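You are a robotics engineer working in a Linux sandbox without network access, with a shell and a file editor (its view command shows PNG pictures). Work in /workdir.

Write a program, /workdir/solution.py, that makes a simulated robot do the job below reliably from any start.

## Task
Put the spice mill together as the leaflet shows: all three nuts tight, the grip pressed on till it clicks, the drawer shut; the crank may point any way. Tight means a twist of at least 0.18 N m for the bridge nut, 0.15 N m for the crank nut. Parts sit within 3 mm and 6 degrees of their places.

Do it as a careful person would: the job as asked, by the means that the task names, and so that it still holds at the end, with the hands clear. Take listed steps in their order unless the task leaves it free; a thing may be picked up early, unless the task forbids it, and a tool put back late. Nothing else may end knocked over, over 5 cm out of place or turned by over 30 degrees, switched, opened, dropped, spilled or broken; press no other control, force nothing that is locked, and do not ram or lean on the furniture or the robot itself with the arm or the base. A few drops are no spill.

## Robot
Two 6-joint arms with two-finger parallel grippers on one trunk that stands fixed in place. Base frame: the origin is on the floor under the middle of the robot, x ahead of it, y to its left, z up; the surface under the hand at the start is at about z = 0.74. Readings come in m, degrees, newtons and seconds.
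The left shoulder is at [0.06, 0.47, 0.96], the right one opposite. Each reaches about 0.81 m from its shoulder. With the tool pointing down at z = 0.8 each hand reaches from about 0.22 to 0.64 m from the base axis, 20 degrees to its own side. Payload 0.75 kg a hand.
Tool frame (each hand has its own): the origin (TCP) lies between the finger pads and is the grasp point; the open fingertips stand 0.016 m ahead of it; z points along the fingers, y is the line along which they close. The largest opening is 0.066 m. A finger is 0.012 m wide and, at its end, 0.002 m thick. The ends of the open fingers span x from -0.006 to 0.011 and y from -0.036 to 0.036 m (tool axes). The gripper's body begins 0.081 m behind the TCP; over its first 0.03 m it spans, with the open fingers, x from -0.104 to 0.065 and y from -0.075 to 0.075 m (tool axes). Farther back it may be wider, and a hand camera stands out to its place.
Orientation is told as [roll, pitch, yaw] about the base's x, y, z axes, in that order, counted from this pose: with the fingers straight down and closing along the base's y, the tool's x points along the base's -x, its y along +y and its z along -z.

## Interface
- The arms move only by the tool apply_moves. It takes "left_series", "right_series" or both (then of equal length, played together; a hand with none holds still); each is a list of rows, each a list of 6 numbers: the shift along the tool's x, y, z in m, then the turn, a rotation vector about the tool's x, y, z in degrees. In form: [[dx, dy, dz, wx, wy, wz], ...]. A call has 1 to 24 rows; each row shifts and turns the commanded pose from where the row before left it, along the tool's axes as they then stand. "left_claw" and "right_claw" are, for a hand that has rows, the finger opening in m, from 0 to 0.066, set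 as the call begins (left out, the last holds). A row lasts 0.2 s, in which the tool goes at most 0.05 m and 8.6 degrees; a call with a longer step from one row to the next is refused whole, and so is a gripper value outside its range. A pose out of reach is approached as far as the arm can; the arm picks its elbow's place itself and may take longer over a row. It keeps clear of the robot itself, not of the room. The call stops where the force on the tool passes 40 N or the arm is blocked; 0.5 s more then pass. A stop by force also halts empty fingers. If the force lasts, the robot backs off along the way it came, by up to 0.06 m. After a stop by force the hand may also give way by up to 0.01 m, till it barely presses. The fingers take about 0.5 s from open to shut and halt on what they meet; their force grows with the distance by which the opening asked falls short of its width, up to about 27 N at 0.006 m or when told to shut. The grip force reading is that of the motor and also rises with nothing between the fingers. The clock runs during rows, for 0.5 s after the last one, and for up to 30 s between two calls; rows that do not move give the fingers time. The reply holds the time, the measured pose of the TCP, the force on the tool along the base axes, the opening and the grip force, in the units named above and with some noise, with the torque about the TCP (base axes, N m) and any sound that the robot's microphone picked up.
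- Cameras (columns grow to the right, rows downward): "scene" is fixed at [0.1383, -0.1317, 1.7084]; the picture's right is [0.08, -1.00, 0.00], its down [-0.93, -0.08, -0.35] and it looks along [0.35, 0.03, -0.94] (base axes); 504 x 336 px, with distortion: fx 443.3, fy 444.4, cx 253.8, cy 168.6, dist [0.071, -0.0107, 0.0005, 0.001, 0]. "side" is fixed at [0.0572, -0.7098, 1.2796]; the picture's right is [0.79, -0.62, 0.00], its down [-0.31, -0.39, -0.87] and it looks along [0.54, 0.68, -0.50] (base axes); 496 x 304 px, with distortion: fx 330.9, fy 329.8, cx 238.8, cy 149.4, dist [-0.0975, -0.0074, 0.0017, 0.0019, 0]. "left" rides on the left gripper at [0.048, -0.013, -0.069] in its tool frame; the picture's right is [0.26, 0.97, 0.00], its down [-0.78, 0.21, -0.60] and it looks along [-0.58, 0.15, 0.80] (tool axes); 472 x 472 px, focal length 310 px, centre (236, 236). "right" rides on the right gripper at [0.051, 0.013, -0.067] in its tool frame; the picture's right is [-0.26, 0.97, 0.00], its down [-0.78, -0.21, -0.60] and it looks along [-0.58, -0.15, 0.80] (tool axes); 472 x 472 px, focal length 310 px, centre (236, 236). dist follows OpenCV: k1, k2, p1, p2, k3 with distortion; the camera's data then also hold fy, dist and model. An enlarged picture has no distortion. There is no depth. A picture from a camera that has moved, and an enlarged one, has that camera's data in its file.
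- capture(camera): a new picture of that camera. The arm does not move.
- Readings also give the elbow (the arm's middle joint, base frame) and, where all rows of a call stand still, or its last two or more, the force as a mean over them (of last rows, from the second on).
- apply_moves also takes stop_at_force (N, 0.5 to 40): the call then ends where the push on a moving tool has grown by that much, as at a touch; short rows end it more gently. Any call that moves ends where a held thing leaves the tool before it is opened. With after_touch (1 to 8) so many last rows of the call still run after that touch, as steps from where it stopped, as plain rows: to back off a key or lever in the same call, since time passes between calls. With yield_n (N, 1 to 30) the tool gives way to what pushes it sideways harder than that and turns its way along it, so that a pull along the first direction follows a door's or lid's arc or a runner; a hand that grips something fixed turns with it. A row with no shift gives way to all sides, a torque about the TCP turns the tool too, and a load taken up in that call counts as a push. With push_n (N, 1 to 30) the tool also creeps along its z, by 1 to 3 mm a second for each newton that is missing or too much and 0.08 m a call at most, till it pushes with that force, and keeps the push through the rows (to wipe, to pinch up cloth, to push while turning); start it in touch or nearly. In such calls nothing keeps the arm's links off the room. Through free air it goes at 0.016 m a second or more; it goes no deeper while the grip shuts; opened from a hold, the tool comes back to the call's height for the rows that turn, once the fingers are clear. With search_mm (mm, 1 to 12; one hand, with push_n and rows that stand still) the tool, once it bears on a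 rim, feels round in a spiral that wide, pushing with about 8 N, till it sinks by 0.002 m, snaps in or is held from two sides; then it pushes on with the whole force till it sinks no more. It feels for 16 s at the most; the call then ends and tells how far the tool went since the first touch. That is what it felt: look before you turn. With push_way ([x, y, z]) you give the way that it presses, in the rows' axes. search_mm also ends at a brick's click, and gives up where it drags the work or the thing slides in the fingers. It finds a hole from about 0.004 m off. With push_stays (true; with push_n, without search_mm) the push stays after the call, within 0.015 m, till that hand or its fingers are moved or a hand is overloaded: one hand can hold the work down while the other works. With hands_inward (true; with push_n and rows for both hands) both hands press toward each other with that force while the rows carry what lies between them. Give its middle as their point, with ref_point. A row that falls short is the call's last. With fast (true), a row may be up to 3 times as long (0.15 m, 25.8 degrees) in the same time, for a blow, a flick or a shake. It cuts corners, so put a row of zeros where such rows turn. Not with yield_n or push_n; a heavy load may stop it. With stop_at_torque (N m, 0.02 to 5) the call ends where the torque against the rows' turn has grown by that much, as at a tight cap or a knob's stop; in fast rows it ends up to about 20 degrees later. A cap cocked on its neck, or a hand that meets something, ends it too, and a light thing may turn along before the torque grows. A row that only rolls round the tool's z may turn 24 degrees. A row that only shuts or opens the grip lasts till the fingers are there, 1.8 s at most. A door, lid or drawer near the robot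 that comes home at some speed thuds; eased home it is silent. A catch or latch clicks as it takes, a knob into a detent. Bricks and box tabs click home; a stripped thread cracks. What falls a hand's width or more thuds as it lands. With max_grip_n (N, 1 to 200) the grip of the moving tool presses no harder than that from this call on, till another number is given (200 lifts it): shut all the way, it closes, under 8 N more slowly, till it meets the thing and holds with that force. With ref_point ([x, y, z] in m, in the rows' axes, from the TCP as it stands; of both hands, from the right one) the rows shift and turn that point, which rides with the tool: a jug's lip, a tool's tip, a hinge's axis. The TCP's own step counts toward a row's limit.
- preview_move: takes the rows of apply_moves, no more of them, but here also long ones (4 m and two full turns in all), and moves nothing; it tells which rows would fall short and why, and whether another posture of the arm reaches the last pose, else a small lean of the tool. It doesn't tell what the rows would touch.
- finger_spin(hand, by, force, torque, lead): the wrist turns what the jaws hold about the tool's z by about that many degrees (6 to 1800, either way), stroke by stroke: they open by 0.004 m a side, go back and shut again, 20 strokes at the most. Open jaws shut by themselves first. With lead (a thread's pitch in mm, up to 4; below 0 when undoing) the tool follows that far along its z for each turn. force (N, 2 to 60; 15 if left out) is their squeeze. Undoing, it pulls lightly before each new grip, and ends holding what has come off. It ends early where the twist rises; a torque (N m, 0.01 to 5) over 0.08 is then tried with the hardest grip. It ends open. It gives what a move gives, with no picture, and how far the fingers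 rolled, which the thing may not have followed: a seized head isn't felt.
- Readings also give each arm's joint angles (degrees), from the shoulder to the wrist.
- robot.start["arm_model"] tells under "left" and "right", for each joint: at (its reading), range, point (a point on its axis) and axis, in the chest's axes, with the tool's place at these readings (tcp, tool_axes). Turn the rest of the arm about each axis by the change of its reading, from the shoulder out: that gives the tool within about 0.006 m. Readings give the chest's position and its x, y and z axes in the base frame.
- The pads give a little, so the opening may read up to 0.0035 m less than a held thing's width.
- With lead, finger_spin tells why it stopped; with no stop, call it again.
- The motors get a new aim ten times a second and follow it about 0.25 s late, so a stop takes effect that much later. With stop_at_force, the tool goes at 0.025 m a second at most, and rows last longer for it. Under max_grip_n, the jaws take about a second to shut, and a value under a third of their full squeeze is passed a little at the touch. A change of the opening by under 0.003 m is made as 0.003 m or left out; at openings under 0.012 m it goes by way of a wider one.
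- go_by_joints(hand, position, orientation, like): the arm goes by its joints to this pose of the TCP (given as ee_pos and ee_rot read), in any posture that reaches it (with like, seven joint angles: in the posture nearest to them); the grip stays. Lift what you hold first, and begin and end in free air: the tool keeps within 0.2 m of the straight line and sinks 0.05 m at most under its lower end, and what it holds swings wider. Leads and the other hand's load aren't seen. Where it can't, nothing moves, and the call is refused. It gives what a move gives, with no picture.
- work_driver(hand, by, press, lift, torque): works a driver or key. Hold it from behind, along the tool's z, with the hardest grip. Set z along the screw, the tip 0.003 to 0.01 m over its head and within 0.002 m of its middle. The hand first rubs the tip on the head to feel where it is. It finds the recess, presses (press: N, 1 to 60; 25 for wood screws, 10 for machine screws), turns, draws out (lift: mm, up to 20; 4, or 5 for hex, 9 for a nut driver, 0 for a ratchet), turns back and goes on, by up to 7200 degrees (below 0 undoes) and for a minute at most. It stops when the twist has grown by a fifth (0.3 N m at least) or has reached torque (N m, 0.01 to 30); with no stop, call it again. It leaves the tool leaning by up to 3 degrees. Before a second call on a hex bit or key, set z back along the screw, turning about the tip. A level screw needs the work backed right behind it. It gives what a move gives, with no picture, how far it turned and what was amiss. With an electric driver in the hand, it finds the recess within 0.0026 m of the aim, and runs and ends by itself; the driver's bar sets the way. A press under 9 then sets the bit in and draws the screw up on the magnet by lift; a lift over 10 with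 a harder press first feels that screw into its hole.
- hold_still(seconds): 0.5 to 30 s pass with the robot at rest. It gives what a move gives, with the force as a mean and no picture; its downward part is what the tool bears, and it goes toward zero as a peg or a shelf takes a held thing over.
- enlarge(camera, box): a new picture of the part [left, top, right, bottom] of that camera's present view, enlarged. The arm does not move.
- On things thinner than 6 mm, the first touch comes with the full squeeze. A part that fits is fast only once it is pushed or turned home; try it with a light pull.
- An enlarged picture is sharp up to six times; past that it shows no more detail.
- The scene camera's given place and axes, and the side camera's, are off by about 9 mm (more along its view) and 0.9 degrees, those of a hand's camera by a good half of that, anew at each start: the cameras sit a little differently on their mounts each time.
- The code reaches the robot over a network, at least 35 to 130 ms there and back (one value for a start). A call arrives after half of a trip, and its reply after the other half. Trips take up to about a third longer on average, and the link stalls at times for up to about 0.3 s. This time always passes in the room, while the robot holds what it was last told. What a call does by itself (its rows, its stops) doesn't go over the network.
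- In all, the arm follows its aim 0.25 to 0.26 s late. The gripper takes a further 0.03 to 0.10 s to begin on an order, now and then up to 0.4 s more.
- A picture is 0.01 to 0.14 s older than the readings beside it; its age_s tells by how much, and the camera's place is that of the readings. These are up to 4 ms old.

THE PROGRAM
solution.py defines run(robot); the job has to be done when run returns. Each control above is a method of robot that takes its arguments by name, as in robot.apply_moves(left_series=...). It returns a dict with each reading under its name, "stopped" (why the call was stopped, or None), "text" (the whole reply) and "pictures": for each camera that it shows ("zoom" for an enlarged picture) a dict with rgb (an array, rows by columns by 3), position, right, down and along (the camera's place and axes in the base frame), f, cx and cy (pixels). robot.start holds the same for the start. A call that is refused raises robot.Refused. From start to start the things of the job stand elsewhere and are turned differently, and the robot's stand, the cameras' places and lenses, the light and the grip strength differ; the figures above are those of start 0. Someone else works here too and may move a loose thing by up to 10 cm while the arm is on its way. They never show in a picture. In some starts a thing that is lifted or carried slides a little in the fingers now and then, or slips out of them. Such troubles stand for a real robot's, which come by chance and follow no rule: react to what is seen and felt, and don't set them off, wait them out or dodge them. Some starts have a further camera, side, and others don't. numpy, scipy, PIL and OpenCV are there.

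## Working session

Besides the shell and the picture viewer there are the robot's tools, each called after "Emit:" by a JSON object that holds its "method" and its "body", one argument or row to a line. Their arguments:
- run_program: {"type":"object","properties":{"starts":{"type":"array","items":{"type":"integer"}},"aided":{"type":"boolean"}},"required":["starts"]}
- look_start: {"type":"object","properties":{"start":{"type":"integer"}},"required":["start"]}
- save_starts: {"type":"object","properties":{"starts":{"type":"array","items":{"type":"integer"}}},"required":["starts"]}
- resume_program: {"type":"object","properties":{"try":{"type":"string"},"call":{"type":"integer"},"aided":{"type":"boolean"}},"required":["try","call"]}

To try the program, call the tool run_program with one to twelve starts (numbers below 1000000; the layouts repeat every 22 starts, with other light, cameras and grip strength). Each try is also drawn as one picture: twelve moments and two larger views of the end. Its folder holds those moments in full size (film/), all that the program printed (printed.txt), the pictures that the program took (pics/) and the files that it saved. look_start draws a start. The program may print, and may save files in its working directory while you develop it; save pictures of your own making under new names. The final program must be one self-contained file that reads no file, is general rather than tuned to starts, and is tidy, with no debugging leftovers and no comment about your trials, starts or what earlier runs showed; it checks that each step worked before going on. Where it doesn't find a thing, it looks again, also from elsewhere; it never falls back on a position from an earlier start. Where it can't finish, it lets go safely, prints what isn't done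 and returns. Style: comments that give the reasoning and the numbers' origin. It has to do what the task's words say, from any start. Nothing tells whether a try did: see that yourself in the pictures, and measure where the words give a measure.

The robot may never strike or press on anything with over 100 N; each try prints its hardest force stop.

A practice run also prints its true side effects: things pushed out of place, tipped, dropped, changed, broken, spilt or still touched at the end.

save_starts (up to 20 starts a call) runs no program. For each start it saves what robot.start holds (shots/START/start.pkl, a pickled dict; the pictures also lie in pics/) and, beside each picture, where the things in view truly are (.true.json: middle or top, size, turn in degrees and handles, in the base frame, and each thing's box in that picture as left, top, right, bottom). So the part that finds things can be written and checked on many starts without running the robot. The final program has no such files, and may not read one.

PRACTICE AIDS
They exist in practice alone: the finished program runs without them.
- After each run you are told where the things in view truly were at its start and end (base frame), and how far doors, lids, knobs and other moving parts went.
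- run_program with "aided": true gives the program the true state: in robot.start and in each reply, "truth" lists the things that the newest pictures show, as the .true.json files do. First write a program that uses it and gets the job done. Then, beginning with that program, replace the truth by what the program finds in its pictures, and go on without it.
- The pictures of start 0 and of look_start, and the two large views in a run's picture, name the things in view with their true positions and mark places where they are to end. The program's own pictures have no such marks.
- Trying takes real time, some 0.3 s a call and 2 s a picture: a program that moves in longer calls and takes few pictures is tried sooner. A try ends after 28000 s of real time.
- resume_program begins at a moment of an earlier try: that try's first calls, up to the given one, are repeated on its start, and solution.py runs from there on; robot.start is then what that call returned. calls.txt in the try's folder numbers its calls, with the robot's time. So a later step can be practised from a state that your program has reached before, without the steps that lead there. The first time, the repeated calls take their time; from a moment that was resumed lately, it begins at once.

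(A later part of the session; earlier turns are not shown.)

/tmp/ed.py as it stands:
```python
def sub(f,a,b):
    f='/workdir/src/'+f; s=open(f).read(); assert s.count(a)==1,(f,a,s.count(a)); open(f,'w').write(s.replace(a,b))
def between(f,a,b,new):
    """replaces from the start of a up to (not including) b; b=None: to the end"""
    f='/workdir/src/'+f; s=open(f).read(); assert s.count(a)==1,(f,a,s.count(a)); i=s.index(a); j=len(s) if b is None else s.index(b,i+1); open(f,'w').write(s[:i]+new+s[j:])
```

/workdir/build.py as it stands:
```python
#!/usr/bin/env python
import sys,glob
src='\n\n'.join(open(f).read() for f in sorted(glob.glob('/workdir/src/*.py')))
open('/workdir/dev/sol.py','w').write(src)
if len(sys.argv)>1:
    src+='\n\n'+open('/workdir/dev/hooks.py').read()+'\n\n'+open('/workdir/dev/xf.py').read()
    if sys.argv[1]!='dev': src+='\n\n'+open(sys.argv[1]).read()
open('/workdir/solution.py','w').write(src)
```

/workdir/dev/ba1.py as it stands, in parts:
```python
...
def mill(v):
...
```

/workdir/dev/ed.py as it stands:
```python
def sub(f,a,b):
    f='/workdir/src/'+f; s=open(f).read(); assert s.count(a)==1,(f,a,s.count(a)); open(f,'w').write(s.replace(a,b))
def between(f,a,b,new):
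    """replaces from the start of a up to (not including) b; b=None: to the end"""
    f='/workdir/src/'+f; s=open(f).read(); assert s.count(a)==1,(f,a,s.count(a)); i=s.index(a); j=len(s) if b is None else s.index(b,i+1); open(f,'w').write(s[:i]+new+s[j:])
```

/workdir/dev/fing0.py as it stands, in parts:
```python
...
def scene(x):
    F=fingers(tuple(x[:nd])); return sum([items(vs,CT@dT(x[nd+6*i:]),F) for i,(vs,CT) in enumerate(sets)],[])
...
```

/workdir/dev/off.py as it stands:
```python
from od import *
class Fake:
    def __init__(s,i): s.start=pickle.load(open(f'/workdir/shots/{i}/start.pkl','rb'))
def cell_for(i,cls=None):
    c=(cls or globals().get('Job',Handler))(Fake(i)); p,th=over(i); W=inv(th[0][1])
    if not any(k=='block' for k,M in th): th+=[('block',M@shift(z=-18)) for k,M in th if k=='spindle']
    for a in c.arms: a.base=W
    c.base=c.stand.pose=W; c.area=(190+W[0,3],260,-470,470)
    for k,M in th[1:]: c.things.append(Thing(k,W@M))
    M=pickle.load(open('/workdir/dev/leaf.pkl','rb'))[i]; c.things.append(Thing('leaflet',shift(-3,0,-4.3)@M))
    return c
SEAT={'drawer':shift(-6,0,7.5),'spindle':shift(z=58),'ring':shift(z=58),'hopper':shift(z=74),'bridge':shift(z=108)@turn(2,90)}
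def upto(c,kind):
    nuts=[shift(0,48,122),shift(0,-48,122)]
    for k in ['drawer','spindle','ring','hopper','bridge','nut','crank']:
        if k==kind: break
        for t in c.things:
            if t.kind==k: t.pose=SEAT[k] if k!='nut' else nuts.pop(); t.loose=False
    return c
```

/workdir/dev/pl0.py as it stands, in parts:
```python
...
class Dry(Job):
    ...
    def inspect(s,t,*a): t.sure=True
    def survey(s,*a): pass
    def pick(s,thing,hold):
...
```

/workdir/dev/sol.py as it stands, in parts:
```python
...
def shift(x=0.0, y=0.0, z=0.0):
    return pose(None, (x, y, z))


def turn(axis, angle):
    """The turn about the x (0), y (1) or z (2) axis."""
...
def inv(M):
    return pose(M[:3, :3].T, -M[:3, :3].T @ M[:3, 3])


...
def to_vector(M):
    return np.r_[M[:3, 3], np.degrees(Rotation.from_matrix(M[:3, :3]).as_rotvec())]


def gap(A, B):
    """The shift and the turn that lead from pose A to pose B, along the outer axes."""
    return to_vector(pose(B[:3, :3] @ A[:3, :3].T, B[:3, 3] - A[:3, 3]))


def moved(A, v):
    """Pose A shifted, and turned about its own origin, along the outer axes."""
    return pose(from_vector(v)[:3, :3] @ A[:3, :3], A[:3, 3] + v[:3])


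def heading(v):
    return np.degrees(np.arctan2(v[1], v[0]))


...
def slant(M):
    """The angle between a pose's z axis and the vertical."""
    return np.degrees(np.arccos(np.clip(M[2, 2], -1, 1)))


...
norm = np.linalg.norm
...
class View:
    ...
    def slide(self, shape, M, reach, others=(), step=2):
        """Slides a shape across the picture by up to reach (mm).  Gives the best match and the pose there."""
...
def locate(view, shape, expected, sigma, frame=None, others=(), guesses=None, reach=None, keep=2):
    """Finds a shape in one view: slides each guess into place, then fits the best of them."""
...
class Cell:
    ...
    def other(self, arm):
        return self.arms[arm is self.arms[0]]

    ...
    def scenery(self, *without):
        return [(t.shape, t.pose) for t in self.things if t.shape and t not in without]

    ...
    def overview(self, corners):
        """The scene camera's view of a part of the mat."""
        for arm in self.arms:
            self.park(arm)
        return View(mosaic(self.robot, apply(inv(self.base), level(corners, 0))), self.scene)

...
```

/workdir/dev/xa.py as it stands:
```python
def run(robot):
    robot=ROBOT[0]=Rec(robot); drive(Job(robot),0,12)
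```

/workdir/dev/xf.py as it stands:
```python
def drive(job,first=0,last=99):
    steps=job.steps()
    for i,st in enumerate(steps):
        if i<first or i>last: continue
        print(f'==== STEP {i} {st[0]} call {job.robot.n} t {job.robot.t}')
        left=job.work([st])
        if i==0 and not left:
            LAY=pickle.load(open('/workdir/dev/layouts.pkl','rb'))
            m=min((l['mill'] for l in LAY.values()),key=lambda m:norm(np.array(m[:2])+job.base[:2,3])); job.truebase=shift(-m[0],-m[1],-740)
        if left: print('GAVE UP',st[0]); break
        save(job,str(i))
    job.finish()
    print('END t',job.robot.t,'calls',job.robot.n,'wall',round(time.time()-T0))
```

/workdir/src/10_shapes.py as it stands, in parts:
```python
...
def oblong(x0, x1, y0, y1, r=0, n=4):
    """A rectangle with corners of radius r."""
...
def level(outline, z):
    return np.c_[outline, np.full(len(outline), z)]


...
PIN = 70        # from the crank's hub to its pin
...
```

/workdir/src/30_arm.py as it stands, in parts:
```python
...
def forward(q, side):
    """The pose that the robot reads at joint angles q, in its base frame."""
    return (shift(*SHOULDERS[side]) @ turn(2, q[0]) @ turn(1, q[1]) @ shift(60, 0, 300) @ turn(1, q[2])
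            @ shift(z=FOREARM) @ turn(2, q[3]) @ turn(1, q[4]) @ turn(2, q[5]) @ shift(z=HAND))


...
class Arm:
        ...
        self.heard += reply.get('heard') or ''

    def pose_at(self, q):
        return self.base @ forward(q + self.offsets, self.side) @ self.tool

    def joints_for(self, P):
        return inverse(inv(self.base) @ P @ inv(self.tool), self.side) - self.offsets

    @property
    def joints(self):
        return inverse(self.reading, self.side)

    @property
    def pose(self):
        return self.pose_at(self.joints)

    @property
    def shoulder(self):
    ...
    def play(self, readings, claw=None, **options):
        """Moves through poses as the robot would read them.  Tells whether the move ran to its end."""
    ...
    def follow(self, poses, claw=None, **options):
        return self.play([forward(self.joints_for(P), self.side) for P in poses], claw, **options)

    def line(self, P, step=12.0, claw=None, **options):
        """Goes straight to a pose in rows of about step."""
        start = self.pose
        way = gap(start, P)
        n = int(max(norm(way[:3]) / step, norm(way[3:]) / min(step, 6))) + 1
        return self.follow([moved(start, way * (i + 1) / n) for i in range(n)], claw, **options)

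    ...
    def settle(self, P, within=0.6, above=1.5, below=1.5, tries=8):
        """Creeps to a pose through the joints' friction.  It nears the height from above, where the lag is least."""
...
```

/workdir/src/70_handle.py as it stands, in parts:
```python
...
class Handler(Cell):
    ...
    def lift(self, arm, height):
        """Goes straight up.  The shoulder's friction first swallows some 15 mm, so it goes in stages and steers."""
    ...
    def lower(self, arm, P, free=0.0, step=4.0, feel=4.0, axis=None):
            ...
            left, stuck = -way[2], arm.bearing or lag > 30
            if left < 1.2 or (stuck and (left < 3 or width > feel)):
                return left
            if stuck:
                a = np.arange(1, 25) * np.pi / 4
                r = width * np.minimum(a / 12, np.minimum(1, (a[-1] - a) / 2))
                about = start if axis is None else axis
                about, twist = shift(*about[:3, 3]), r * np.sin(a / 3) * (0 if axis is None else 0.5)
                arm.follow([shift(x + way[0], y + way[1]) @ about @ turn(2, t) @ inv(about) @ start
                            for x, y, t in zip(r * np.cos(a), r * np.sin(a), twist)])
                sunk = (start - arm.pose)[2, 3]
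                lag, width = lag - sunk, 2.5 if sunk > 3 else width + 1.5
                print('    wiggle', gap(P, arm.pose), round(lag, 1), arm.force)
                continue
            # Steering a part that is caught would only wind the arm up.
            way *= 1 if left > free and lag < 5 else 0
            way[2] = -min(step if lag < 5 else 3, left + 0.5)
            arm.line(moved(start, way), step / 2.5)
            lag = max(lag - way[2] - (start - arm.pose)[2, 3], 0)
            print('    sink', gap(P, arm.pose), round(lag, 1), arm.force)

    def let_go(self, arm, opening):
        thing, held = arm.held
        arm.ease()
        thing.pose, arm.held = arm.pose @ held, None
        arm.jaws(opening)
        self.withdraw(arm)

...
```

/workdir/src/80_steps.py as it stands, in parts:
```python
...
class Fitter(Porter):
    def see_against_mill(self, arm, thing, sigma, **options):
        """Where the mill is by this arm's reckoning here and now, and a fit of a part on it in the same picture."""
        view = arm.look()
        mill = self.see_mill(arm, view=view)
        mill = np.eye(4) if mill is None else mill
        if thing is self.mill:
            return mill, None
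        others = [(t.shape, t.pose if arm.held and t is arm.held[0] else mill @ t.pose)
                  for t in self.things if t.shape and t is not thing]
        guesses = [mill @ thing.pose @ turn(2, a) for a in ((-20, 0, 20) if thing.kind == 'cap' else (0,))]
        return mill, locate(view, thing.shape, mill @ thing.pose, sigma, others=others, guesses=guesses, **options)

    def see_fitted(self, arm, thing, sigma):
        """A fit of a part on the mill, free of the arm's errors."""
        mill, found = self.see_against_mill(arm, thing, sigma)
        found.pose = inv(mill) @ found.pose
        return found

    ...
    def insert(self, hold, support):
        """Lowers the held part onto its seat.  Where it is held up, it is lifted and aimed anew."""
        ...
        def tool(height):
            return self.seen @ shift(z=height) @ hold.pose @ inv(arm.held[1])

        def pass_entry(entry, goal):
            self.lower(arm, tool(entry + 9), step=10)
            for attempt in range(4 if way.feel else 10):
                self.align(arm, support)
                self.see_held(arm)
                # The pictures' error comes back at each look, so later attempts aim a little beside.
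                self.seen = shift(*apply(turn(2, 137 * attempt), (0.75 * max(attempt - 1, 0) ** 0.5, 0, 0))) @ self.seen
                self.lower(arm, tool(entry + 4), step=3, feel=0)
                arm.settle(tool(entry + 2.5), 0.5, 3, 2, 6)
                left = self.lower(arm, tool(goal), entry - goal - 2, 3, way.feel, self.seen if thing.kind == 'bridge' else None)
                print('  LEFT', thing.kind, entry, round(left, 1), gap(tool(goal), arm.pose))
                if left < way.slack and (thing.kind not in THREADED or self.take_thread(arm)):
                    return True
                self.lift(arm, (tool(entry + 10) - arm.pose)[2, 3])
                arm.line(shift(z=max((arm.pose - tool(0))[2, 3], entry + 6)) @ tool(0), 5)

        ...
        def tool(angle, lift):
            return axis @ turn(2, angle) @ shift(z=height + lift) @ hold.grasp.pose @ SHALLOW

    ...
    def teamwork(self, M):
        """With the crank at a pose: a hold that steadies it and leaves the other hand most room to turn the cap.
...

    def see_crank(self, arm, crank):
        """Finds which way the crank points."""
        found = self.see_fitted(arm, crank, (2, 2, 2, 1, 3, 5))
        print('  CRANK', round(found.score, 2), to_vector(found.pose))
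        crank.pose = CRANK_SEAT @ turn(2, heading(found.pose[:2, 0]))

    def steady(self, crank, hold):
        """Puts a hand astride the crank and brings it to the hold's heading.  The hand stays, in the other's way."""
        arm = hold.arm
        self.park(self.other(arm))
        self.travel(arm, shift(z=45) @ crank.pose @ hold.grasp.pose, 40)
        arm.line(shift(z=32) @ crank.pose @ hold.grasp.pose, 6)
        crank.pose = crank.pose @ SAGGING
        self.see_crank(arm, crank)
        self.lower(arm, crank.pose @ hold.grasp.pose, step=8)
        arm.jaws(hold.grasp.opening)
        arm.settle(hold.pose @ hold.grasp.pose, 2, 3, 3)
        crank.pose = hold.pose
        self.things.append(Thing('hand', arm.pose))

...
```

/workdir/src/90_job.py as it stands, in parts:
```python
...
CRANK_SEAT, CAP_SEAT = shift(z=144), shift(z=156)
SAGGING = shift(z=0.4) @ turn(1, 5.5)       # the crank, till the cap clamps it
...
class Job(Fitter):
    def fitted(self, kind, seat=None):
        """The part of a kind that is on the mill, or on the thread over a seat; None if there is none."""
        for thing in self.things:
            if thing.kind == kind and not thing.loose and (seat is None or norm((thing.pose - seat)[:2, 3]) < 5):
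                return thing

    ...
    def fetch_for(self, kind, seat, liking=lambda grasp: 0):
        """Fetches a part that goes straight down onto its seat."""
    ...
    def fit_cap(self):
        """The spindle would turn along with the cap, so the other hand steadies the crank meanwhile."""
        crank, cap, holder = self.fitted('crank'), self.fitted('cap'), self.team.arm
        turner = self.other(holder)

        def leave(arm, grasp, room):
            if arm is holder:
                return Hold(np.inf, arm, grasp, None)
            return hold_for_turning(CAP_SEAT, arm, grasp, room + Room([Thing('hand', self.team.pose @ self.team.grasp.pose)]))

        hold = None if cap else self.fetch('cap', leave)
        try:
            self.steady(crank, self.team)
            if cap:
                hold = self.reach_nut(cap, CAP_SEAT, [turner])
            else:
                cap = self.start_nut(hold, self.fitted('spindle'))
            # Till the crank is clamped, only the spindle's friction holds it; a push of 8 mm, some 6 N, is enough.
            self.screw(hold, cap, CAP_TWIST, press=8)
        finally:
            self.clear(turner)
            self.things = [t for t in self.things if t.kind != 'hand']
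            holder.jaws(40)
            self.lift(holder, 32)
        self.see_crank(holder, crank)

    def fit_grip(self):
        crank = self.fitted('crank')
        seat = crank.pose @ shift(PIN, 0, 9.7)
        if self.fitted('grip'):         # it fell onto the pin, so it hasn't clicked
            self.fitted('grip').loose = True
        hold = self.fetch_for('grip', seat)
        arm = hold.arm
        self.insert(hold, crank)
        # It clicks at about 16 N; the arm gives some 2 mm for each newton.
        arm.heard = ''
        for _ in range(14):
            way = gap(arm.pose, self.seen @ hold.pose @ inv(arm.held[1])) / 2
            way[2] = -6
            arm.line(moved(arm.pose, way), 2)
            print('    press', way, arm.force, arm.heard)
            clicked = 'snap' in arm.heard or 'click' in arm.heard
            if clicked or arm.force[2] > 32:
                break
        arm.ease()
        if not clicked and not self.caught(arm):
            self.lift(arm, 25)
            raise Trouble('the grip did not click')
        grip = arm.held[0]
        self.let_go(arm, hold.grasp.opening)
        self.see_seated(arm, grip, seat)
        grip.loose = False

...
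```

```bash
cd /workdir/dev; cat > /tmp/e1.py <<'E'
import sys; sys.path.insert(0,'/workdir/dev')
from ed import *
sub('30_arm.py','''    @property
    def bearing(self):''','''    def nod(self, depth):
        """Aims lower with the shoulder alone.  Till that overcomes its friction, the hand then stays where it is."""
        reach = norm((self.pose[:3, 3] - self.shoulder)[:2])
        self.play([forward(self.joints + (0, np.degrees(depth / reach) * k, 0, 0, 0, 0), self.side) for k in (0.5, 1)])

    @property
    def bearing(self):''')
between('70_handle.py','''                arm.follow([shift(x + way[0], y + way[1])''','''    def let_go(''','''                arm.follow([shift(x + way[0], y + way[1]) @ about @ turn(2, t) @ inv(about) @ start
                            for x, y, t in zip(r * np.cos(a), r * np.sin(a), twist)], stop_at_force=18)
                sunk = (start - arm.pose)[2, 3]
                lag, width = 0 if arm.reply['stopped'] else lag - sunk, 2.5 if sunk > 3 else width + 1.5
                print('    wiggle', gap(P, arm.pose), round(lag, 1), arm.force)
                continue
            # Steering a hand that doesn't sink would only wind the arm up.
            if lag > 0:
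                arm.nod(depth := 3.5)
            else:
                way *= left > free
                way[2] = -(depth := min(step, left + 0.5))
                arm.line(moved(start, way), step / 2.5)
            sunk = (start - arm.pose)[2, 3]
            lag = 0 if sunk > 0.35 * depth else lag + depth - sunk
            print('    sink', gap(P, arm.pose), round(lag, 1), arm.force)

''')
sub('80_steps.py','''                arm.settle(tool(entry + 2.5), 0.5, 3, 2, 6)
''','''                if (arm.pose - tool(entry))[2, 3] > -1:
                    arm.settle(tool(entry + 2.5), 0.5, 3, np.inf, 6)
''')
sub('80_steps.py','''        guesses = [mill @ thing.pose @ turn(2, a) for a in ((-20, 0, 20) if thing.kind == 'cap' else (0,))]''',
'''        turns = {'cap': (-20, 0, 20), 'crank': (-8, -4, 0, 4, 8)}.get(thing.kind, (0,))
        guesses = [mill @ turn(2, a) @ thing.pose for a in turns]''')
between('80_steps.py','''    def see_crank(''','''    def steady(''','''    def find_crank(self, crank):
        """Finds which way the crank points, for a touch is enough to turn it."""
        # Seen from the scene camera, the crank stands out over the mat beyond the mill.
        corners = level(oblong(-90, 90, -90, 90), CRANK_SEAT[2, 3])
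        corners -= (corners - self.scene[:3, 3]) * corners[:, 2:] / (corners[:, 2:] - self.scene[2, 3])
        view, others = self.overview(corners[:, :2]), self.scenery(crank)
        guess = max((CRANK_SEAT @ turn(2, a) for a in range(0, 360, 4)),
                    key=lambda M: view.slide(crank.shape, M, 5, others)[0])
        found = locate(view, crank.shape, guess, (2, 2, 2, 1, 3, 4), others=others)
        print('  CRANK', round(found.score, 2), to_vector(found.pose))
        if found.score > 0.35:
            crank.pose = CRANK_SEAT @ turn(2, heading(found.pose[:2, 0]))

''')
sub('80_steps.py','''        crank.pose = crank.pose @ SAGGING
        self.see_crank(arm, crank)
''','''        crank.pose = crank.pose @ SAGGING
        found = self.see_fitted(arm, crank, (2, 2, 2, 1, 3, 5))
        print('  CRANK', round(found.score, 2), to_vector(found.pose))
        crank.pose = CRANK_SEAT @ turn(2, heading((found if found.score > 0.4 else crank).pose[:2, 0]))
''')
sub('90_job.py','''        crank, cap, holder = self.fitted('crank'), self.fitted('cap'), self.team.arm
        turner = self.other(holder)
''','''        crank, cap = self.fitted('crank'), self.fitted('cap')
        self.find_crank(crank)
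        if abs(gap(crank.pose, self.team.pose)[5]) > 15:
            team = self.teamwork(crank.pose)
            self.team = team if team.cost < np.inf else self.team
        holder, turner = self.team.arm, self.other(self.team.arm)
''')
sub('90_job.py','''            self.lift(holder, 32)
        self.see_crank(holder, crank)
''','''            self.lift(holder, 32)
''')
sub('90_job.py','''        crank = self.fitted('crank')
        seat = crank.pose @ shift(PIN, 0, 9.7)
''','''        crank = self.fitted('crank')
        self.find_crank(crank)
        seat = crank.pose @ shift(PIN, 0, 9.7)
''')
sub('90_job.py','''        hold = self.fetch_for('grip', seat)
''','''        # A hand that points upward can hardly see the crank.
        hold = self.fetch_for('grip', seat, lambda grasp: min(slant(grasp.pose) - 100, 0) / 15)
''')
sub('90_job.py','''            way[2] = -6
            arm.line(moved(arm.pose, way), 2)
''','''            if way[2] > 2 and not arm.bearing:      # it has gone by the pin
                break
            way[2] = -6
            arm.line(moved(arm.pose, way), 2)
''')
sub('90_job.py','''        arm.heard = ''
''','''        arm.heard, clicked = '', False
''')
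E
python /tmp/e1.py; cd ..; python --version; grep -n "def level" -A4 src/10_shapes.py; grep -n "def oblong" -A4 src/10_shapes.py; grep -n "def settle" -A12 src/30_arm.py
```

```text
Python 3.13.15
26:def level(outline, z):
27-    return np.c_[outline, np.full(len(outline), z)]
28-
29-
30-def prism(outline, z0, z1):
10:def oblong(x0, x1, y0, y1, r=0, n=4):
11-    """A rectangle with corners of radius r."""
12-    if r == 0:
13-        return np.array([[x1, y1], [x0, y1], [x0, y0], [x1, y0]], float)
14-    centres = ((x1 - r, y1 - r), (x0 + r, y1 - r), (x0 + r, y0 + r), (x1 - r, y0 + r))
138:    def settle(self, P, within=0.6, above=1.5, below=1.5, tries=8):
139-        """Creeps to a pose through the joints' friction.  It nears the height from above, where the lag is least."""
140-        for _ in range(tries):
141-            way = gap(self.pose, P)
142-            if -above < way[2] < below:
143-                if norm(way[:2]) < within and norm(way[3:]) < 0.7:
144-                    break
145-                way[2] = 0
146-            way[2] *= 0.7 if way[2] < 0 else 1.3
147-            self.line(moved(self.pose, way), 2)
148-
149-    def nod(self, depth):
150-        """Aims lower with the shoulder alone.  Till that overcomes its friction, the hand then stays where it is."""
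```

```bash
cd /workdir; sed -i 's/arm.nod(depth := 3.5)/arm.nod(depth := 3)/' src/70_handle.py; sed -i 's/    def survey(s,\*a): pass/    def survey(s,*a): pass\n    def find_crank(s,*a): pass/' dev/pl0.py; ./build.py dev/xa.py; cd dev; python pl0.py 16 6
```

```text
16  dra:R30:0.5,1.2| spi:L30:0.0,0.2| rin:L30:0.5,1.0| hop:L14:0.6,1.3| bri:R45:0.7,1.7| nut:L30:0.5,1.4/114| nut:R45:0.6,1.4/108| cra:R30:0.5,0.7@-150| cap:R20:0.1>(-215,-25) cap:L30:0.5,2.1/96| gri:R40:1.6,0.0| 24s
 6  dra:L10:0.7,1.1| PUSH bridgeR25:1.0(-205,-167)>(-202,-154) spi:L20:0.0,0.0| rin:L20:0.0,0.7| hop:L14:0.6,0.8| bri:R45:1.2,1.3| nut:L20:0.3,0.7/144| nut:R30:0.4,1.3/144| cra:R30:0.6,0.4@-165| cap:R30:0.4>(-140,-25) cap:L20:0.6,0.8/144| gri:L120:1.0>(-140,-25) gri:R40:0.5,0.2| 77s
```

Emit:
{"method": "run_program", "body": {
  "starts": [26,14,25,28],
  "aided": true
}}

```text
start 26: the program ran to its end; ended at 2251 s after 1485 calls; force stops 0; side effects: none; picture: runs/041_start26/film.png
truly, at the start (base frame, m): spice drawer middle [0.524, -0.171, 0.756], turned 23.0 degrees; burr spindle middle [0.697, 0.129, 0.805], turned -90.0 degrees; ring burr middle [0.487, 0.367, 0.753], turned -27.0 degrees; copper hopper middle [0.543, 0.259, 0.757], turned -71.0 degrees; mill bridge middle [0.638, -0.198, 0.747], turned -85.0 degrees; mill crank middle [0.469, 0.136, 0.752], turned 64.0 degrees; bridge nut middle [0.492, -0.322, 0.748], turned 177.0 degrees; bridge nut middle [0.559, -0.313, 0.748], turned 114.0 degrees; crank nut middle [0.441, -0.237, 0.749], turned 49.0 degrees; crank grip middle [0.397, -0.133, 0.752], turned 170.0 degrees
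truly, at the end (base frame, m): spice drawer middle [0.57, -0.02, 0.764], turned -89.0 degrees; burr spindle middle [0.587, -0.019, 0.846], turned -134.0 degrees; ring burr middle [0.587, -0.02, 0.811], turned 22.0 degrees; copper hopper middle [0.586, -0.019, 0.831], turned -158.0 degrees; mill bridge middle [0.586, -0.02, 0.855], turned -90.0 degrees; mill crank middle [0.577, 0.013, 0.896], turned 107.0 degrees; bridge nut middle [0.587, -0.068, 0.87], turned -78.0 degrees; bridge nut middle [0.587, 0.028, 0.87], turned -71.0 degrees; crank nut middle [0.586, -0.019, 0.905], turned -118.0 degrees; crank grip middle [0.566, 0.048, 0.91], turned -103.0 degrees; drip dish middle [0.387, 0.54, 0.748], turned -90.0 degrees; tank lid middle [0.372, 0.72, 0.753], turned -90.0 degrees; steel infuser middle [0.497, 0.51, 0.763], turned -90.0 degrees; small oak shelf middle [0.488, 0.66, 0.747], turned -90.0 degrees
1  -0.14  5.37]
  HEIGHT cap 49 -1.4 0.68 [-0.76  0.13  1.07] True 22 861.8017159103309
   ! 1419 {'stopped': 'stopped in row 7 (right hand): the torque grew by the amount asked; the commanded pose is now the measured one', 'stopped in row 7 (right
    stroke -11.0 [-3.3 -2.5 -0.5] [ 0.05 -0.09  0.01] 23.8
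   see 1422 mill 0.86 n7 d [-0.09 -0.04 -0.03 -0.   -0.    0.01]
   see 1422 cap 0.62 n79 d [-0.73  0.04  1.22  0.07 -0.04  4.87]
  HEIGHT cap 50 -1.43 0.62 [-0.73  0.04  1.22] True 11 883.7355178399084
CHECKPOINT 11 call 1430 t 2177.7 wall 3353
==== STEP 12 press the grip on call 1430 t 2177.7
   see 1432 crank 0.74 n74 d [ 0.62 -0.84 -0.27 -0.18 -1.02  3.75]
  CRANK 0.74 [  0.62  -0.84 143.73  -1.03  -0.6  103.75]
PLAN grip right 0.4 0.4 [-6.89  0.   28.29] 50 [-16.64  67.99 153.7    0.     0.    43.75]
   see 1435 grip 0.99 n169 d [ 1.82 -1.23  0.58  0.16  0.14 -0.53]
   see 1437 grip 0.99 n228 d [ 0.25 -0.29  0.54  0.27  0.3  -0.05]
before [-0.47  0.62 -0.08  0.06  0.07 -0.04]
width 24.8 [-0.77 -0.79 -0.7  -0.26  0.09  0.1 ]
   see 1451 grip 0.97 n202 d [-0.8  -0.21 -0.04  0.19  0.05 -0.26]
    sink [ 0.27  0.16  4.69  0.02 -0.2   0.2 ] 0 [ 0.2 -0.8  1. ]
    sink [-0.36 -0.58 -4.35 -0.43  0.35 -0.05] 0 [-0.7 -1.5  0.3]
   see 1457 mill 0.00 n0 d [0. 0. 0. 0. 0. 0.]
   see 1457 crank 0.81 n147 d [-0.49 -0.27  0.46 -0.01 -0.25  0.18]
   see 1458 grip 0.92 n202 d [-0.01  0.06 -0.04 -0.01  0.2  -0.19]
    sink [-0.87  0.26  0.99 -0.1  -0.22 -0.11] 0 [2.2 5.  0.5]
  LEFT grip 15.5 1.0 [-0.87  0.26  0.99 -0.1  -0.22 -0.11]
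    press [ 0.43 -0.13 -6.    0.05  0.11  0.05] [2.1 2.1 0.4] 
    press [ 0.59 -0.29 -6.   -0.05  0.07 -0.02] [0.6 0.9 0.6] 
    press [-0.16 -0.36 -6.   -0.24  0.23  0.03] [-0.3  0.5  4.6] 
    press [-0.62 -0.54 -6.   -0.49  0.47 -0.09] [-2.  -0.9  3.6] 
    press [-0.05 -0.42 -6.   -0.32  0.29 -0.18] [-2.5 -1.5  7.1] 
    press [-0.27 -0.47 -6.   -0.32  0.37 -0.04] [0.3 0.  7.9] 
    press [-0.78 -0.54 -6.   -0.51  0.45  0.08] [-2.8 -2.8 11. ] 
    press [-0.82 -0.64 -6.   -0.47  0.49 -0.1 ] [-0.8  1.1 12.9] 
    press [-1.02 -0.84 -6.   -0.53  0.43  0.04] [-1.  -0.4 14.8] 
   ! 1472 {'heard': 'snap'}
    press [-0.92 -0.83 -6.   -0.49  0.4   0.09] [-0.5  0.3 19.4] snap
   see 1481 mill 0.58 n8 d [-0.51 -0.26 -0.77 -0.07  0.    0.  ]
   see 1481 grip 0.40 n53 d [-1.46  1.85 -0.18 -0.15  0.08 -0.  ]
  SEATED grip 0.4 53 [-1.46  1.85 -0.18 -0.15  0.08 -0.  ]
CHECKPOINT 12 call 1482 t 2243.3 wall 3455
END t 2251.0 calls 1485 wall 3462

start 14: the program ran to its end; ended at 1649 s after 1065 calls; force stops 0; side effects: none; picture: runs/041_start14/film.png
truly, at the start (base frame, m): spice drawer middle [0.322, 0.294, 0.756], turned 159.0 degrees; burr spindle middle [0.455, 0.295, 0.805], turned -62.0 degrees; ring burr middle [0.619, 0.24, 0.753], turned 31.0 degrees; copper hopper middle [0.467, 0.441, 0.757], turned -157.0 degrees; mill bridge middle [0.571, -0.136, 0.747], turned -84.0 degrees; mill crank middle [0.257, 0.047, 0.752], turned -172.0 degrees; bridge nut middle [0.407, -0.201, 0.748], turned 82.0 degrees; bridge nut middle [0.48, -0.243, 0.748], turned -51.0 degrees; crank nut middle [0.287, -0.211, 0.749], turned 50.0 degrees; crank grip middle [0.628, 0.01, 0.752], turned -34.0 degrees; spindle block middle [0.455, 0.295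, 0.749], turned -62.0 degrees
truly, at the end (base frame, m): spice drawer middle [0.471, 0.08, 0.764], turned -90.0 degrees; burr spindle middle [0.487, 0.08, 0.846], turned 172.0 degrees; ring burr middle [0.487, 0.081, 0.811], turned -12.0 degrees; copper hopper middle [0.486, 0.081, 0.831], turned 145.0 degrees; mill bridge middle [0.486, 0.079, 0.855], turned -90.0 degrees; mill crank middle [0.461, 0.058, 0.896], turned -139.0 degrees; bridge nut middle [0.487, 0.032, 0.87], turned -33.0 degrees; bridge nut middle [0.487, 0.128, 0.87], turned -9.0 degrees; crank nut middle [0.486, 0.08, 0.905], turned 130.0 degrees; crank grip middle [0.434, 0.034, 0.91], turned 169.0 degrees; steel infuser middle [0.397, 0.61, 0.763], turned -90.0 degrees; drip dish middle [0.287, 0.64, 0.748], turned -90.0 degrees; cacao vial middle [0.477, -0.62, 0.784], turned -69.0 degrees; drip nozzle middle [0.521, 0.61, 0.768], turned -90.0 degrees; water tank middle [0.527, 0.69, 0.791], turned -90.0 degrees; small oak shelf middle [0.389, 0.76, 0.747], turned -90.0 degrees
d [ 0.57 -0.99  0.23  0.1  -0.19 -0.16]
   see 1016 crank 0.77 n110 d [-0.68  0.57  0.34 -0.04  0.01 -0.08]
   see 1017 grip 0.93 n225 d [-0.07 -0.02  0.05  0.16  0.1  -0.19]
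    sink [ 1.79 -0.56  1.82  0.15  0.05 -0.47] 0 [1.1 0.7 1.5]
    sink [-0.12 -0.35 -1.18 -0.17 -0.12 -0.16] 0 [1.5 0.3 0.7]
    sink [-1.74  1.43 17.02  0.23 -0.01 -0.13] 0 [0.5 0.8 1.9]
    sink [-2.42  1.26 14.44  0.01 -0.11  0.58] 0 [-1.7 -1.9  2.7]
    sink [-1.16  1.66 14.52  0.34 -0.13  0.39] 3.1 [-1.3 -1.2  5.5]
  LEFT grip 15.5 14.5 [-1.16  1.66 14.52  0.34 -0.13  0.39]
   see 1027 mill 0.84 n55 d [ 0.73 -1.05  0.35 -0.06 -0.15 -0.25]
   see 1027 crank 0.87 n119 d [-1.01 -1.36 -0.04 -0.   -0.06  0.27]
   see 1028 grip 0.92 n228 d [-0.1  -0.2   0.02 -0.59  0.32  0.56]
    sink [-1.59  2.37 11.6   0.23 -0.02  0.53] 0 [ 2.6  4.3 -0.4]
    sink [-0.93 -0.04  9.53 -0.03  0.01  0.03] 0 [2.5 4.  0.2]
    sink [ 1.43 -0.78 10.08  0.32 -0.19 -0.2 ] 3.5 [2.3 3.3 0.4]
    sink [ 1.57 -0.59 10.25  0.37 -0.3  -0.18] 6.7 [1.  1.1 0.5]
    sink [ 2.03 -0.21 10.43  0.55 -0.4  -0.19] 9.9 [0.4 1.9 0.8]
    sink [ 1.34 -1.18  9.01  0.33 -0.19 -0.11] 0 [2.2 1.9 0.6]
    sink [ 1.66 -1.51  8.79  0.27 -0.32 -0.05] 2.8 [-0.2 -0.7 -0.9]
    sink [ 1.17 -1.72  7.32 -0.1  -0.12 -0.13] 0 [-1.1 -0.9 -0.5]
    sink [ 0.77 -1.56  3.28 -0.3   0.15 -0.2 ] 0 [-1.  -2.7  0.1]
    sink [-0.41  0.66  0.94 -0.33  0.15 -0.23] 0 [-1.1 -0.6  1.2]
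    sink [ 0.78 -0.73 15.67  0.17 -0.05 -0.16] 2.5 [0.3 0.5 1.8]
    sink [ 1.27 -0.58 14.74  0.31 -0.22 -0.16] 4.6 [-0.5  0.4  0.8]
    sink [-0.4  -0.95  7.85 -0.26  0.61 -0.23] 0 [-2.2 -2.8 -0.5]
    sink [ 0.94 -1.47  6.36 -0.37  0.48 -0.59] 0 [-1.1 -1.4  0.8]
    sink [ 1.72 -0.56  5.37 -0.08  0.21 -0.71] 2.0 [0.2 1.  0.2]
    sink [ 1.88 -0.52  2.68 -0.09  0.2  -0.74] 0 [0.  1.  2.1]
    sink [ 1.64 -0.1   2.51 -0.07 -0.05 -0.23] 2.8 [-1.7 -2.6  4.4]
    sink [ 1.58  0.19  2.39  0.02 -0.1  -0.24] 5.7 [-2.5 -2.2  6.1]
  LEFT grip 15.5 2.4 [ 1.58  0.19  2.39  0.02 -0.1  -0.24]
    press [-0.79 -0.09 -6.   -0.01  0.05  0.12] [-4.9 -4.9 11.5] 
    press [-0.23 -0.87 -6.   -0.12  0.16  0.07] [-5.6 -3.9 15.5] 
   ! 1055 {'heard': 'snap'}
    press [ 0.78 -2.19 -6.   -0.58  0.17 -0.04] [-6.3 -6.  14.8] snap
   see 1061 mill 0.74 n204 d [ 0.91 -0.6  -0.42 -0.04 -0.01 -0.06]
   see 1061 grip 0.84 n52 d [-0.62 -1.74  0.86 -1.03  0.03 -0.  ]
  SEATED grip 0.84 52 [-0.62 -1.74  0.86 -1.03  0.03 -0.  ]
CHECKPOINT 12 call 1062 t 1640.9 wall 2591
END t 1648.5 calls 1065 wall 2597

start 25: the program ran to its end; ended at 2110 s after 1411 calls; force stops 0; side effects: none; picture: runs/041_start25/film.png
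truly, at the start (base frame, m): spice drawer middle [0.536, 0.288, 0.756], turned 7.0 degrees; burr spindle middle [0.496, 0.01, 0.805], turned -52.0 degrees; ring burr middle [0.399, -0.066, 0.753], turned 110.0 degrees; copper hopper middle [0.365, 0.092, 0.757], turned 173.0 degrees; mill bridge middle [0.578, -0.244, 0.747], turned 19.0 degrees; mill crank middle [0.371, -0.19, 0.752], turned 77.0 degrees; bridge nut middle [0.52, -0.442, 0.748], turned 135.0 degrees; bridge nut middle [0.548, -0.346, 0.748], turned 171.0 degrees; crank nut middle [0.596, -0.311, 0.749], turned 102.0 degrees; crank grip middle [0.402, -0.362, 0.752], turned -99.0 degrees; spindle block middle [0.496, 0.01, 0.749], turned -52.0 degrees
truly, at the end (base frame, m): spice drawer middle [0.569, -0.12, 0.764], turned -89.0 degrees; burr spindle middle [0.587, -0.12, 0.846], turned -169.0 degrees; ring burr middle [0.587, -0.12, 0.811], turned 88.0 degrees; copper hopper middle [0.587, -0.121, 0.831], turned 142.0 degrees; mill bridge middle [0.588, -0.12, 0.855], turned 90.0 degrees; mill crank middle [0.565, -0.094, 0.896], turned 129.0 degrees; bridge nut middle [0.587, -0.072, 0.87], turned 103.0 degrees; bridge nut middle [0.587, -0.168, 0.87], turned 157.0 degrees; crank nut middle [0.587, -0.12, 0.905], turned 15.0 degrees; crank grip middle [0.543, -0.066, 0.911], turned -115.0 degrees; tank lid middle [0.372, 0.62, 0.753], turned -90.0 degrees; drip dish middle [0.387, 0.44, 0.748], turned -90.0 degrees; small oak shelf middle [0.489, 0.56, 0.747], turned -90.0 degrees
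y the amount asked; the commanded pose is now the measured one', 'stopped in row 7 (right
    stroke -14.0 [-3.  -2.6 -2.2] [ 0.   -0.1  -0.01] 23.6
   see 1343 mill 0.92 n64 d [-0.37  0.1   0.39  0.11  0.07  0.16]
   see 1343 cap 0.87 n66 d [-0.03  0.49  0.61 -0.12 -0.02  9.46]
  HEIGHT cap 27 -1.55 0.87 [-0.03  0.49  0.61] True 14 934.2920044504849
CHECKPOINT 11 call 1351 t 2034.8 wall 3038
==== STEP 12 press the grip on call 1351 t 2034.8
   see 1354 crank 0.86 n98 d [ 0.09 -0.45  0.33 -0.14 -1.09  0.69]
  CRANK 0.86 [  0.09  -0.45 144.33  -1.26  -0.47 124.68]
PLAN grip right 0.0 0.1 [-5.79  0.   29.39] 40 [-39.83  57.56 153.7    0.     0.    44.68]
   see 1357 grip 0.95 n168 d [ 2.14  0.   -0.8   0.41 -0.81  1.18]
   see 1359 grip 0.96 n227 d [-0.1  -0.09 -0.45  0.6  -1.41 -0.12]
before [-0.44 -0.62 -0.04  0.03 -0.01 -0.12]
width 25.2 [-0.34 -0.32  0.07  0.03 -0.01 -0.12]
   see 1374 grip 0.97 n217 d [ 0.06  0.09  0.18 -0.26 -0.74 -0.46]
    sink [-1.24 -0.52 -2.25  0.05  0.02  0.01] 0 [-0.9 -0.5  0.9]
   see 1380 mill 0.99 n10 d [-1.05 -0.47 -1.12 -0.13 -0.01  0.01]
   see 1380 crank 0.78 n162 d [-0.14  0.19 -0.71  0.11 -0.11  0.63]
   see 1381 grip 0.94 n216 d [-0.01  0.    0.03 -0.04  0.18  0.27]
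    sink [ 0.21  0.28  2.08 -0.15  0.24 -0.42] 2.6 [0.  0.2 1.4]
    sink [ 0.64  0.49 -0.14 -0.11 -0.01 -0.35] 0 [0.4 0.  1.1]
    sink [-0.52 -0.2  14.1  -0.19  0.19  0.13] 0 [-1.3 -2.1 -0.4]
    sink [ 0.61  0.61 10.07  0.07  0.04 -0.22] 0 [0.5 1.2 1.2]
    sink [ 0.42  0.53  8.56  0.2   0.02 -0.25] 0 [0.9 0.2 1.2]
    sink [ 0.13  0.23  7.05  0.22 -0.1  -0.22] 0 [-0.3  0.6  1. ]
    sink [-0.26  0.32  3.25  0.1  -0.08 -0.19] 0 [-1.8 -0.7  1.8]
    sink [ 0.25  0.83  3.04  0.24 -0.22 -0.19] 2.8 [-0.4  0.2  3.8]
    sink [ 0.88  1.47  2.9   0.56 -0.62 -0.05] 5.6 [-0.6 -0.9  3.9]
    sink [ 1.17  1.7   2.8   0.71 -0.75  0.16] 8.5 [1.  0.1 6.5]
  LEFT grip 15.5 2.8 [ 1.17  1.7   2.8   0.71 -0.75  0.16]
    press [-0.59 -0.85 -6.   -0.36  0.38 -0.08] [-0.6  0.2 10.1] 
    press [-0.84 -1.14 -6.   -0.34  0.32  0.09] [-0.4  0.8 12.5] 
    press [-1.21 -1.39 -6.   -0.49  0.52  0.13] [ 1.   2.2 15.6] 
   ! 1401 {'heard': 'snap'}
    press [-1.05 -1.31 -6.   -0.5   0.52  0.03] [ 0.4  0.9 17.4] snap
   see 1407 mill 0.79 n40 d [ 0.38 -0.1  -0.25 -0.1  -0.03 -0.01]
   see 1407 grip 0.39 n47 d [-0.83  0.26 -2.02  0.24  0.78 -0.  ]
  SEATED grip 0.39 47 [-0.83  0.26 -2.02  0.24  0.78 -0.  ]
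CHECKPOINT 12 call 1408 t 2103.5 wall 3128
END t 2110.4 calls 1411 wall 3134

start 28: the program ran to its end; ended at 286 s after 392 calls; force stops 0; side effects: none; picture: runs/041_start28/film.png
truly, at the start (base frame, m): spice drawer middle [0.348, 0.296, 0.756], turned -101.0 degrees; burr spindle middle [0.524, 0.118, 0.805], turned -76.0 degrees; ring burr middle [0.604, 0.204, 0.753], turned 17.0 degrees; copper hopper middle [0.337, 0.424, 0.757], turned -40.0 degrees; mill bridge middle [0.231, -0.139, 0.747], turned 108.0 degrees; mill crank middle [0.34, -0.276, 0.752], turned 85.0 degrees; bridge nut middle [0.411, 0.136, 0.748], turned -18.0 degrees; bridge nut middle [0.494, -0.058, 0.748], turned 139.0 degrees; crank nut middle [0.475, -0.121, 0.749], turned 23.0 degrees; crank grip middle [0.211, -0.004, 0.752], turned -165.0 degrees; spindle block middle [0.524, 0.118, 0.749], turned -76.0 degrees; leaflet middle [0.701, -0.076, 0.873], turned -96.0 degrees
truly, at the end (base frame, m): spice drawer middle [0.348, 0.296, 0.756], turned -101.0 degrees; burr spindle middle [0.524, 0.118, 0.805], turned -76.0 degrees; ring burr middle [0.604, 0.204, 0.753], turned 17.0 degrees; copper hopper middle [0.337, 0.424, 0.757], turned -40.0 degrees; mill bridge middle [0.231, -0.139, 0.747], turned 108.0 degrees; mill crank middle [0.34, -0.276, 0.752], turned 85.0 degrees; bridge nut middle [0.411, 0.136, 0.748], turned -18.0 degrees; bridge nut middle [0.494, -0.058, 0.748], turned 139.0 degrees; crank nut middle [0.475, -0.121, 0.749], turned 23.0 degrees; crank grip middle [0.211, -0.004, 0.752], turned -165.0 degrees; steel infuser middle [0.347, 0.56, 0.763], turned -90.0 degrees; water tank middle [0.477, 0.64, 0.791], turned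 -90.0 degrees; drip dish middle [0.237, 0.59, 0.748], turned -90.0 degrees; drip nozzle middle [0.471, 0.56, 0.768], turned -90.0 degrees; cacao vial middle [0.427, -0.67, 0.784], turned -69.0 degrees; small oak shelf middle [0.339, 0.71, 0.747], turned -90.0 degrees
   0.    -0.46]
survey nut 0.8 [ 56.53 -87.74   0.     0.     0.     0.2 ]
survey cap 0.84 [  37.77 -151.16    0.      0.      0.     21.36]
survey grip 0.89 [-238.34  -23.4     7.74   26.46   71.87  -34.36]
eye 0.28500789403915405 [ 41.09  -6.3  -65.58]
eye 0.2072446346282959 [ 56.56 -18.73 -86.23]
eye 0.1539221554994583 [ 54.53 -17.76 -85.16]
eye 0.30371856689453125 [ 41.15  -6.25 -65.81]
Trying to find the mill and its parts: the left camera did not make out its fingers.
   see 305 mill 0.86 n428 d [  0.03  -0.   -12.19   0.07  -0.11   0.  ]
survey drawer 0.81 [-78.71 264.96   0.     0.     0.   -10.68]
survey block 0.97 [87.17 88.31  0.    0.    0.   13.5 ]
survey hopper 0.88 [-99.29 395.14   0.     0.     0.     1.22]
survey bridge 0.33 [-252.71 -399.89    0.      0.      0.     90.02]
survey crank 0.97 [ -99.41 -340.12    0.      0.      0.     85.69]
survey ring 0.82 [166.33 174.11   0.     0.     0.    -0.06]
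survey nut 0.77 [-26.15 106.36  -0.     0.     0.    -0.19]
survey nut 0.79 [ 56.55 -87.71   0.     0.     0.     0.22]
survey cap 0.84 [  37.8  -151.16    0.      0.      0.     21.31]
survey grip 0.89 [-238.34  -23.41    7.74   26.48   71.86  -34.39]
eye 0.28740108013153076 [ 41.29  -6.05 -65.25]
eye 0.20055867731571198 [ 55.87 -18.64 -85.49]
eye 0.23068280518054962 [ 42.68  -7.24 -66.96]
eye 0.28620490431785583 [ 41.27  -5.92 -65.31]
Trying to find the mill and its parts: the left camera did not make out its fingers.
   see 354 mill 0.84 n428 d [  0.03  -0.   -12.22   0.08  -0.1    0.  ]
survey drawer 0.82 [-78.69 264.98   0.     0.     0.   -10.71]
survey block 0.97 [87.2  88.29  0.    0.    0.   13.51]
survey hopper 0.85 [-99.27 395.15   0.     0.     0.    -1.57]
survey bridge 0.33 [-252.76 -400.21    0.      0.      0.     90.  ]
survey crank 0.96 [ -99.46 -340.13    0.      0.      0.     85.68]
survey ring 0.82 [166.33 174.11  -0.     0.     0.     0.06]
survey nut 0.75 [-26.15 106.35   0.     0.     0.    -0.13]
survey nut 0.8 [ 56.54 -87.73   0.     0.     0.     0.27]
survey cap 0.84 [  37.76 -151.15    0.      0.      0.     21.3 ]
survey grip 0.89 [-238.38  -23.36    7.74   26.5    71.86  -34.41]
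eye 0.2905827462673187 [ 41.15  -6.18 -65.44]
eye 0.19303427636623383 [ 55.66 -18.5  -85.53]
eye 0.12563803791999817 [ 47.19 -10.44 -74.64]
eye 0.28897377848625183 [ 41.32  -5.91 -65.02]
Trying to find the mill and its parts: the left camera did not make out its fingers.
GAVE UP find the mill and its parts
END t 286.4 calls 392 wall 512
```

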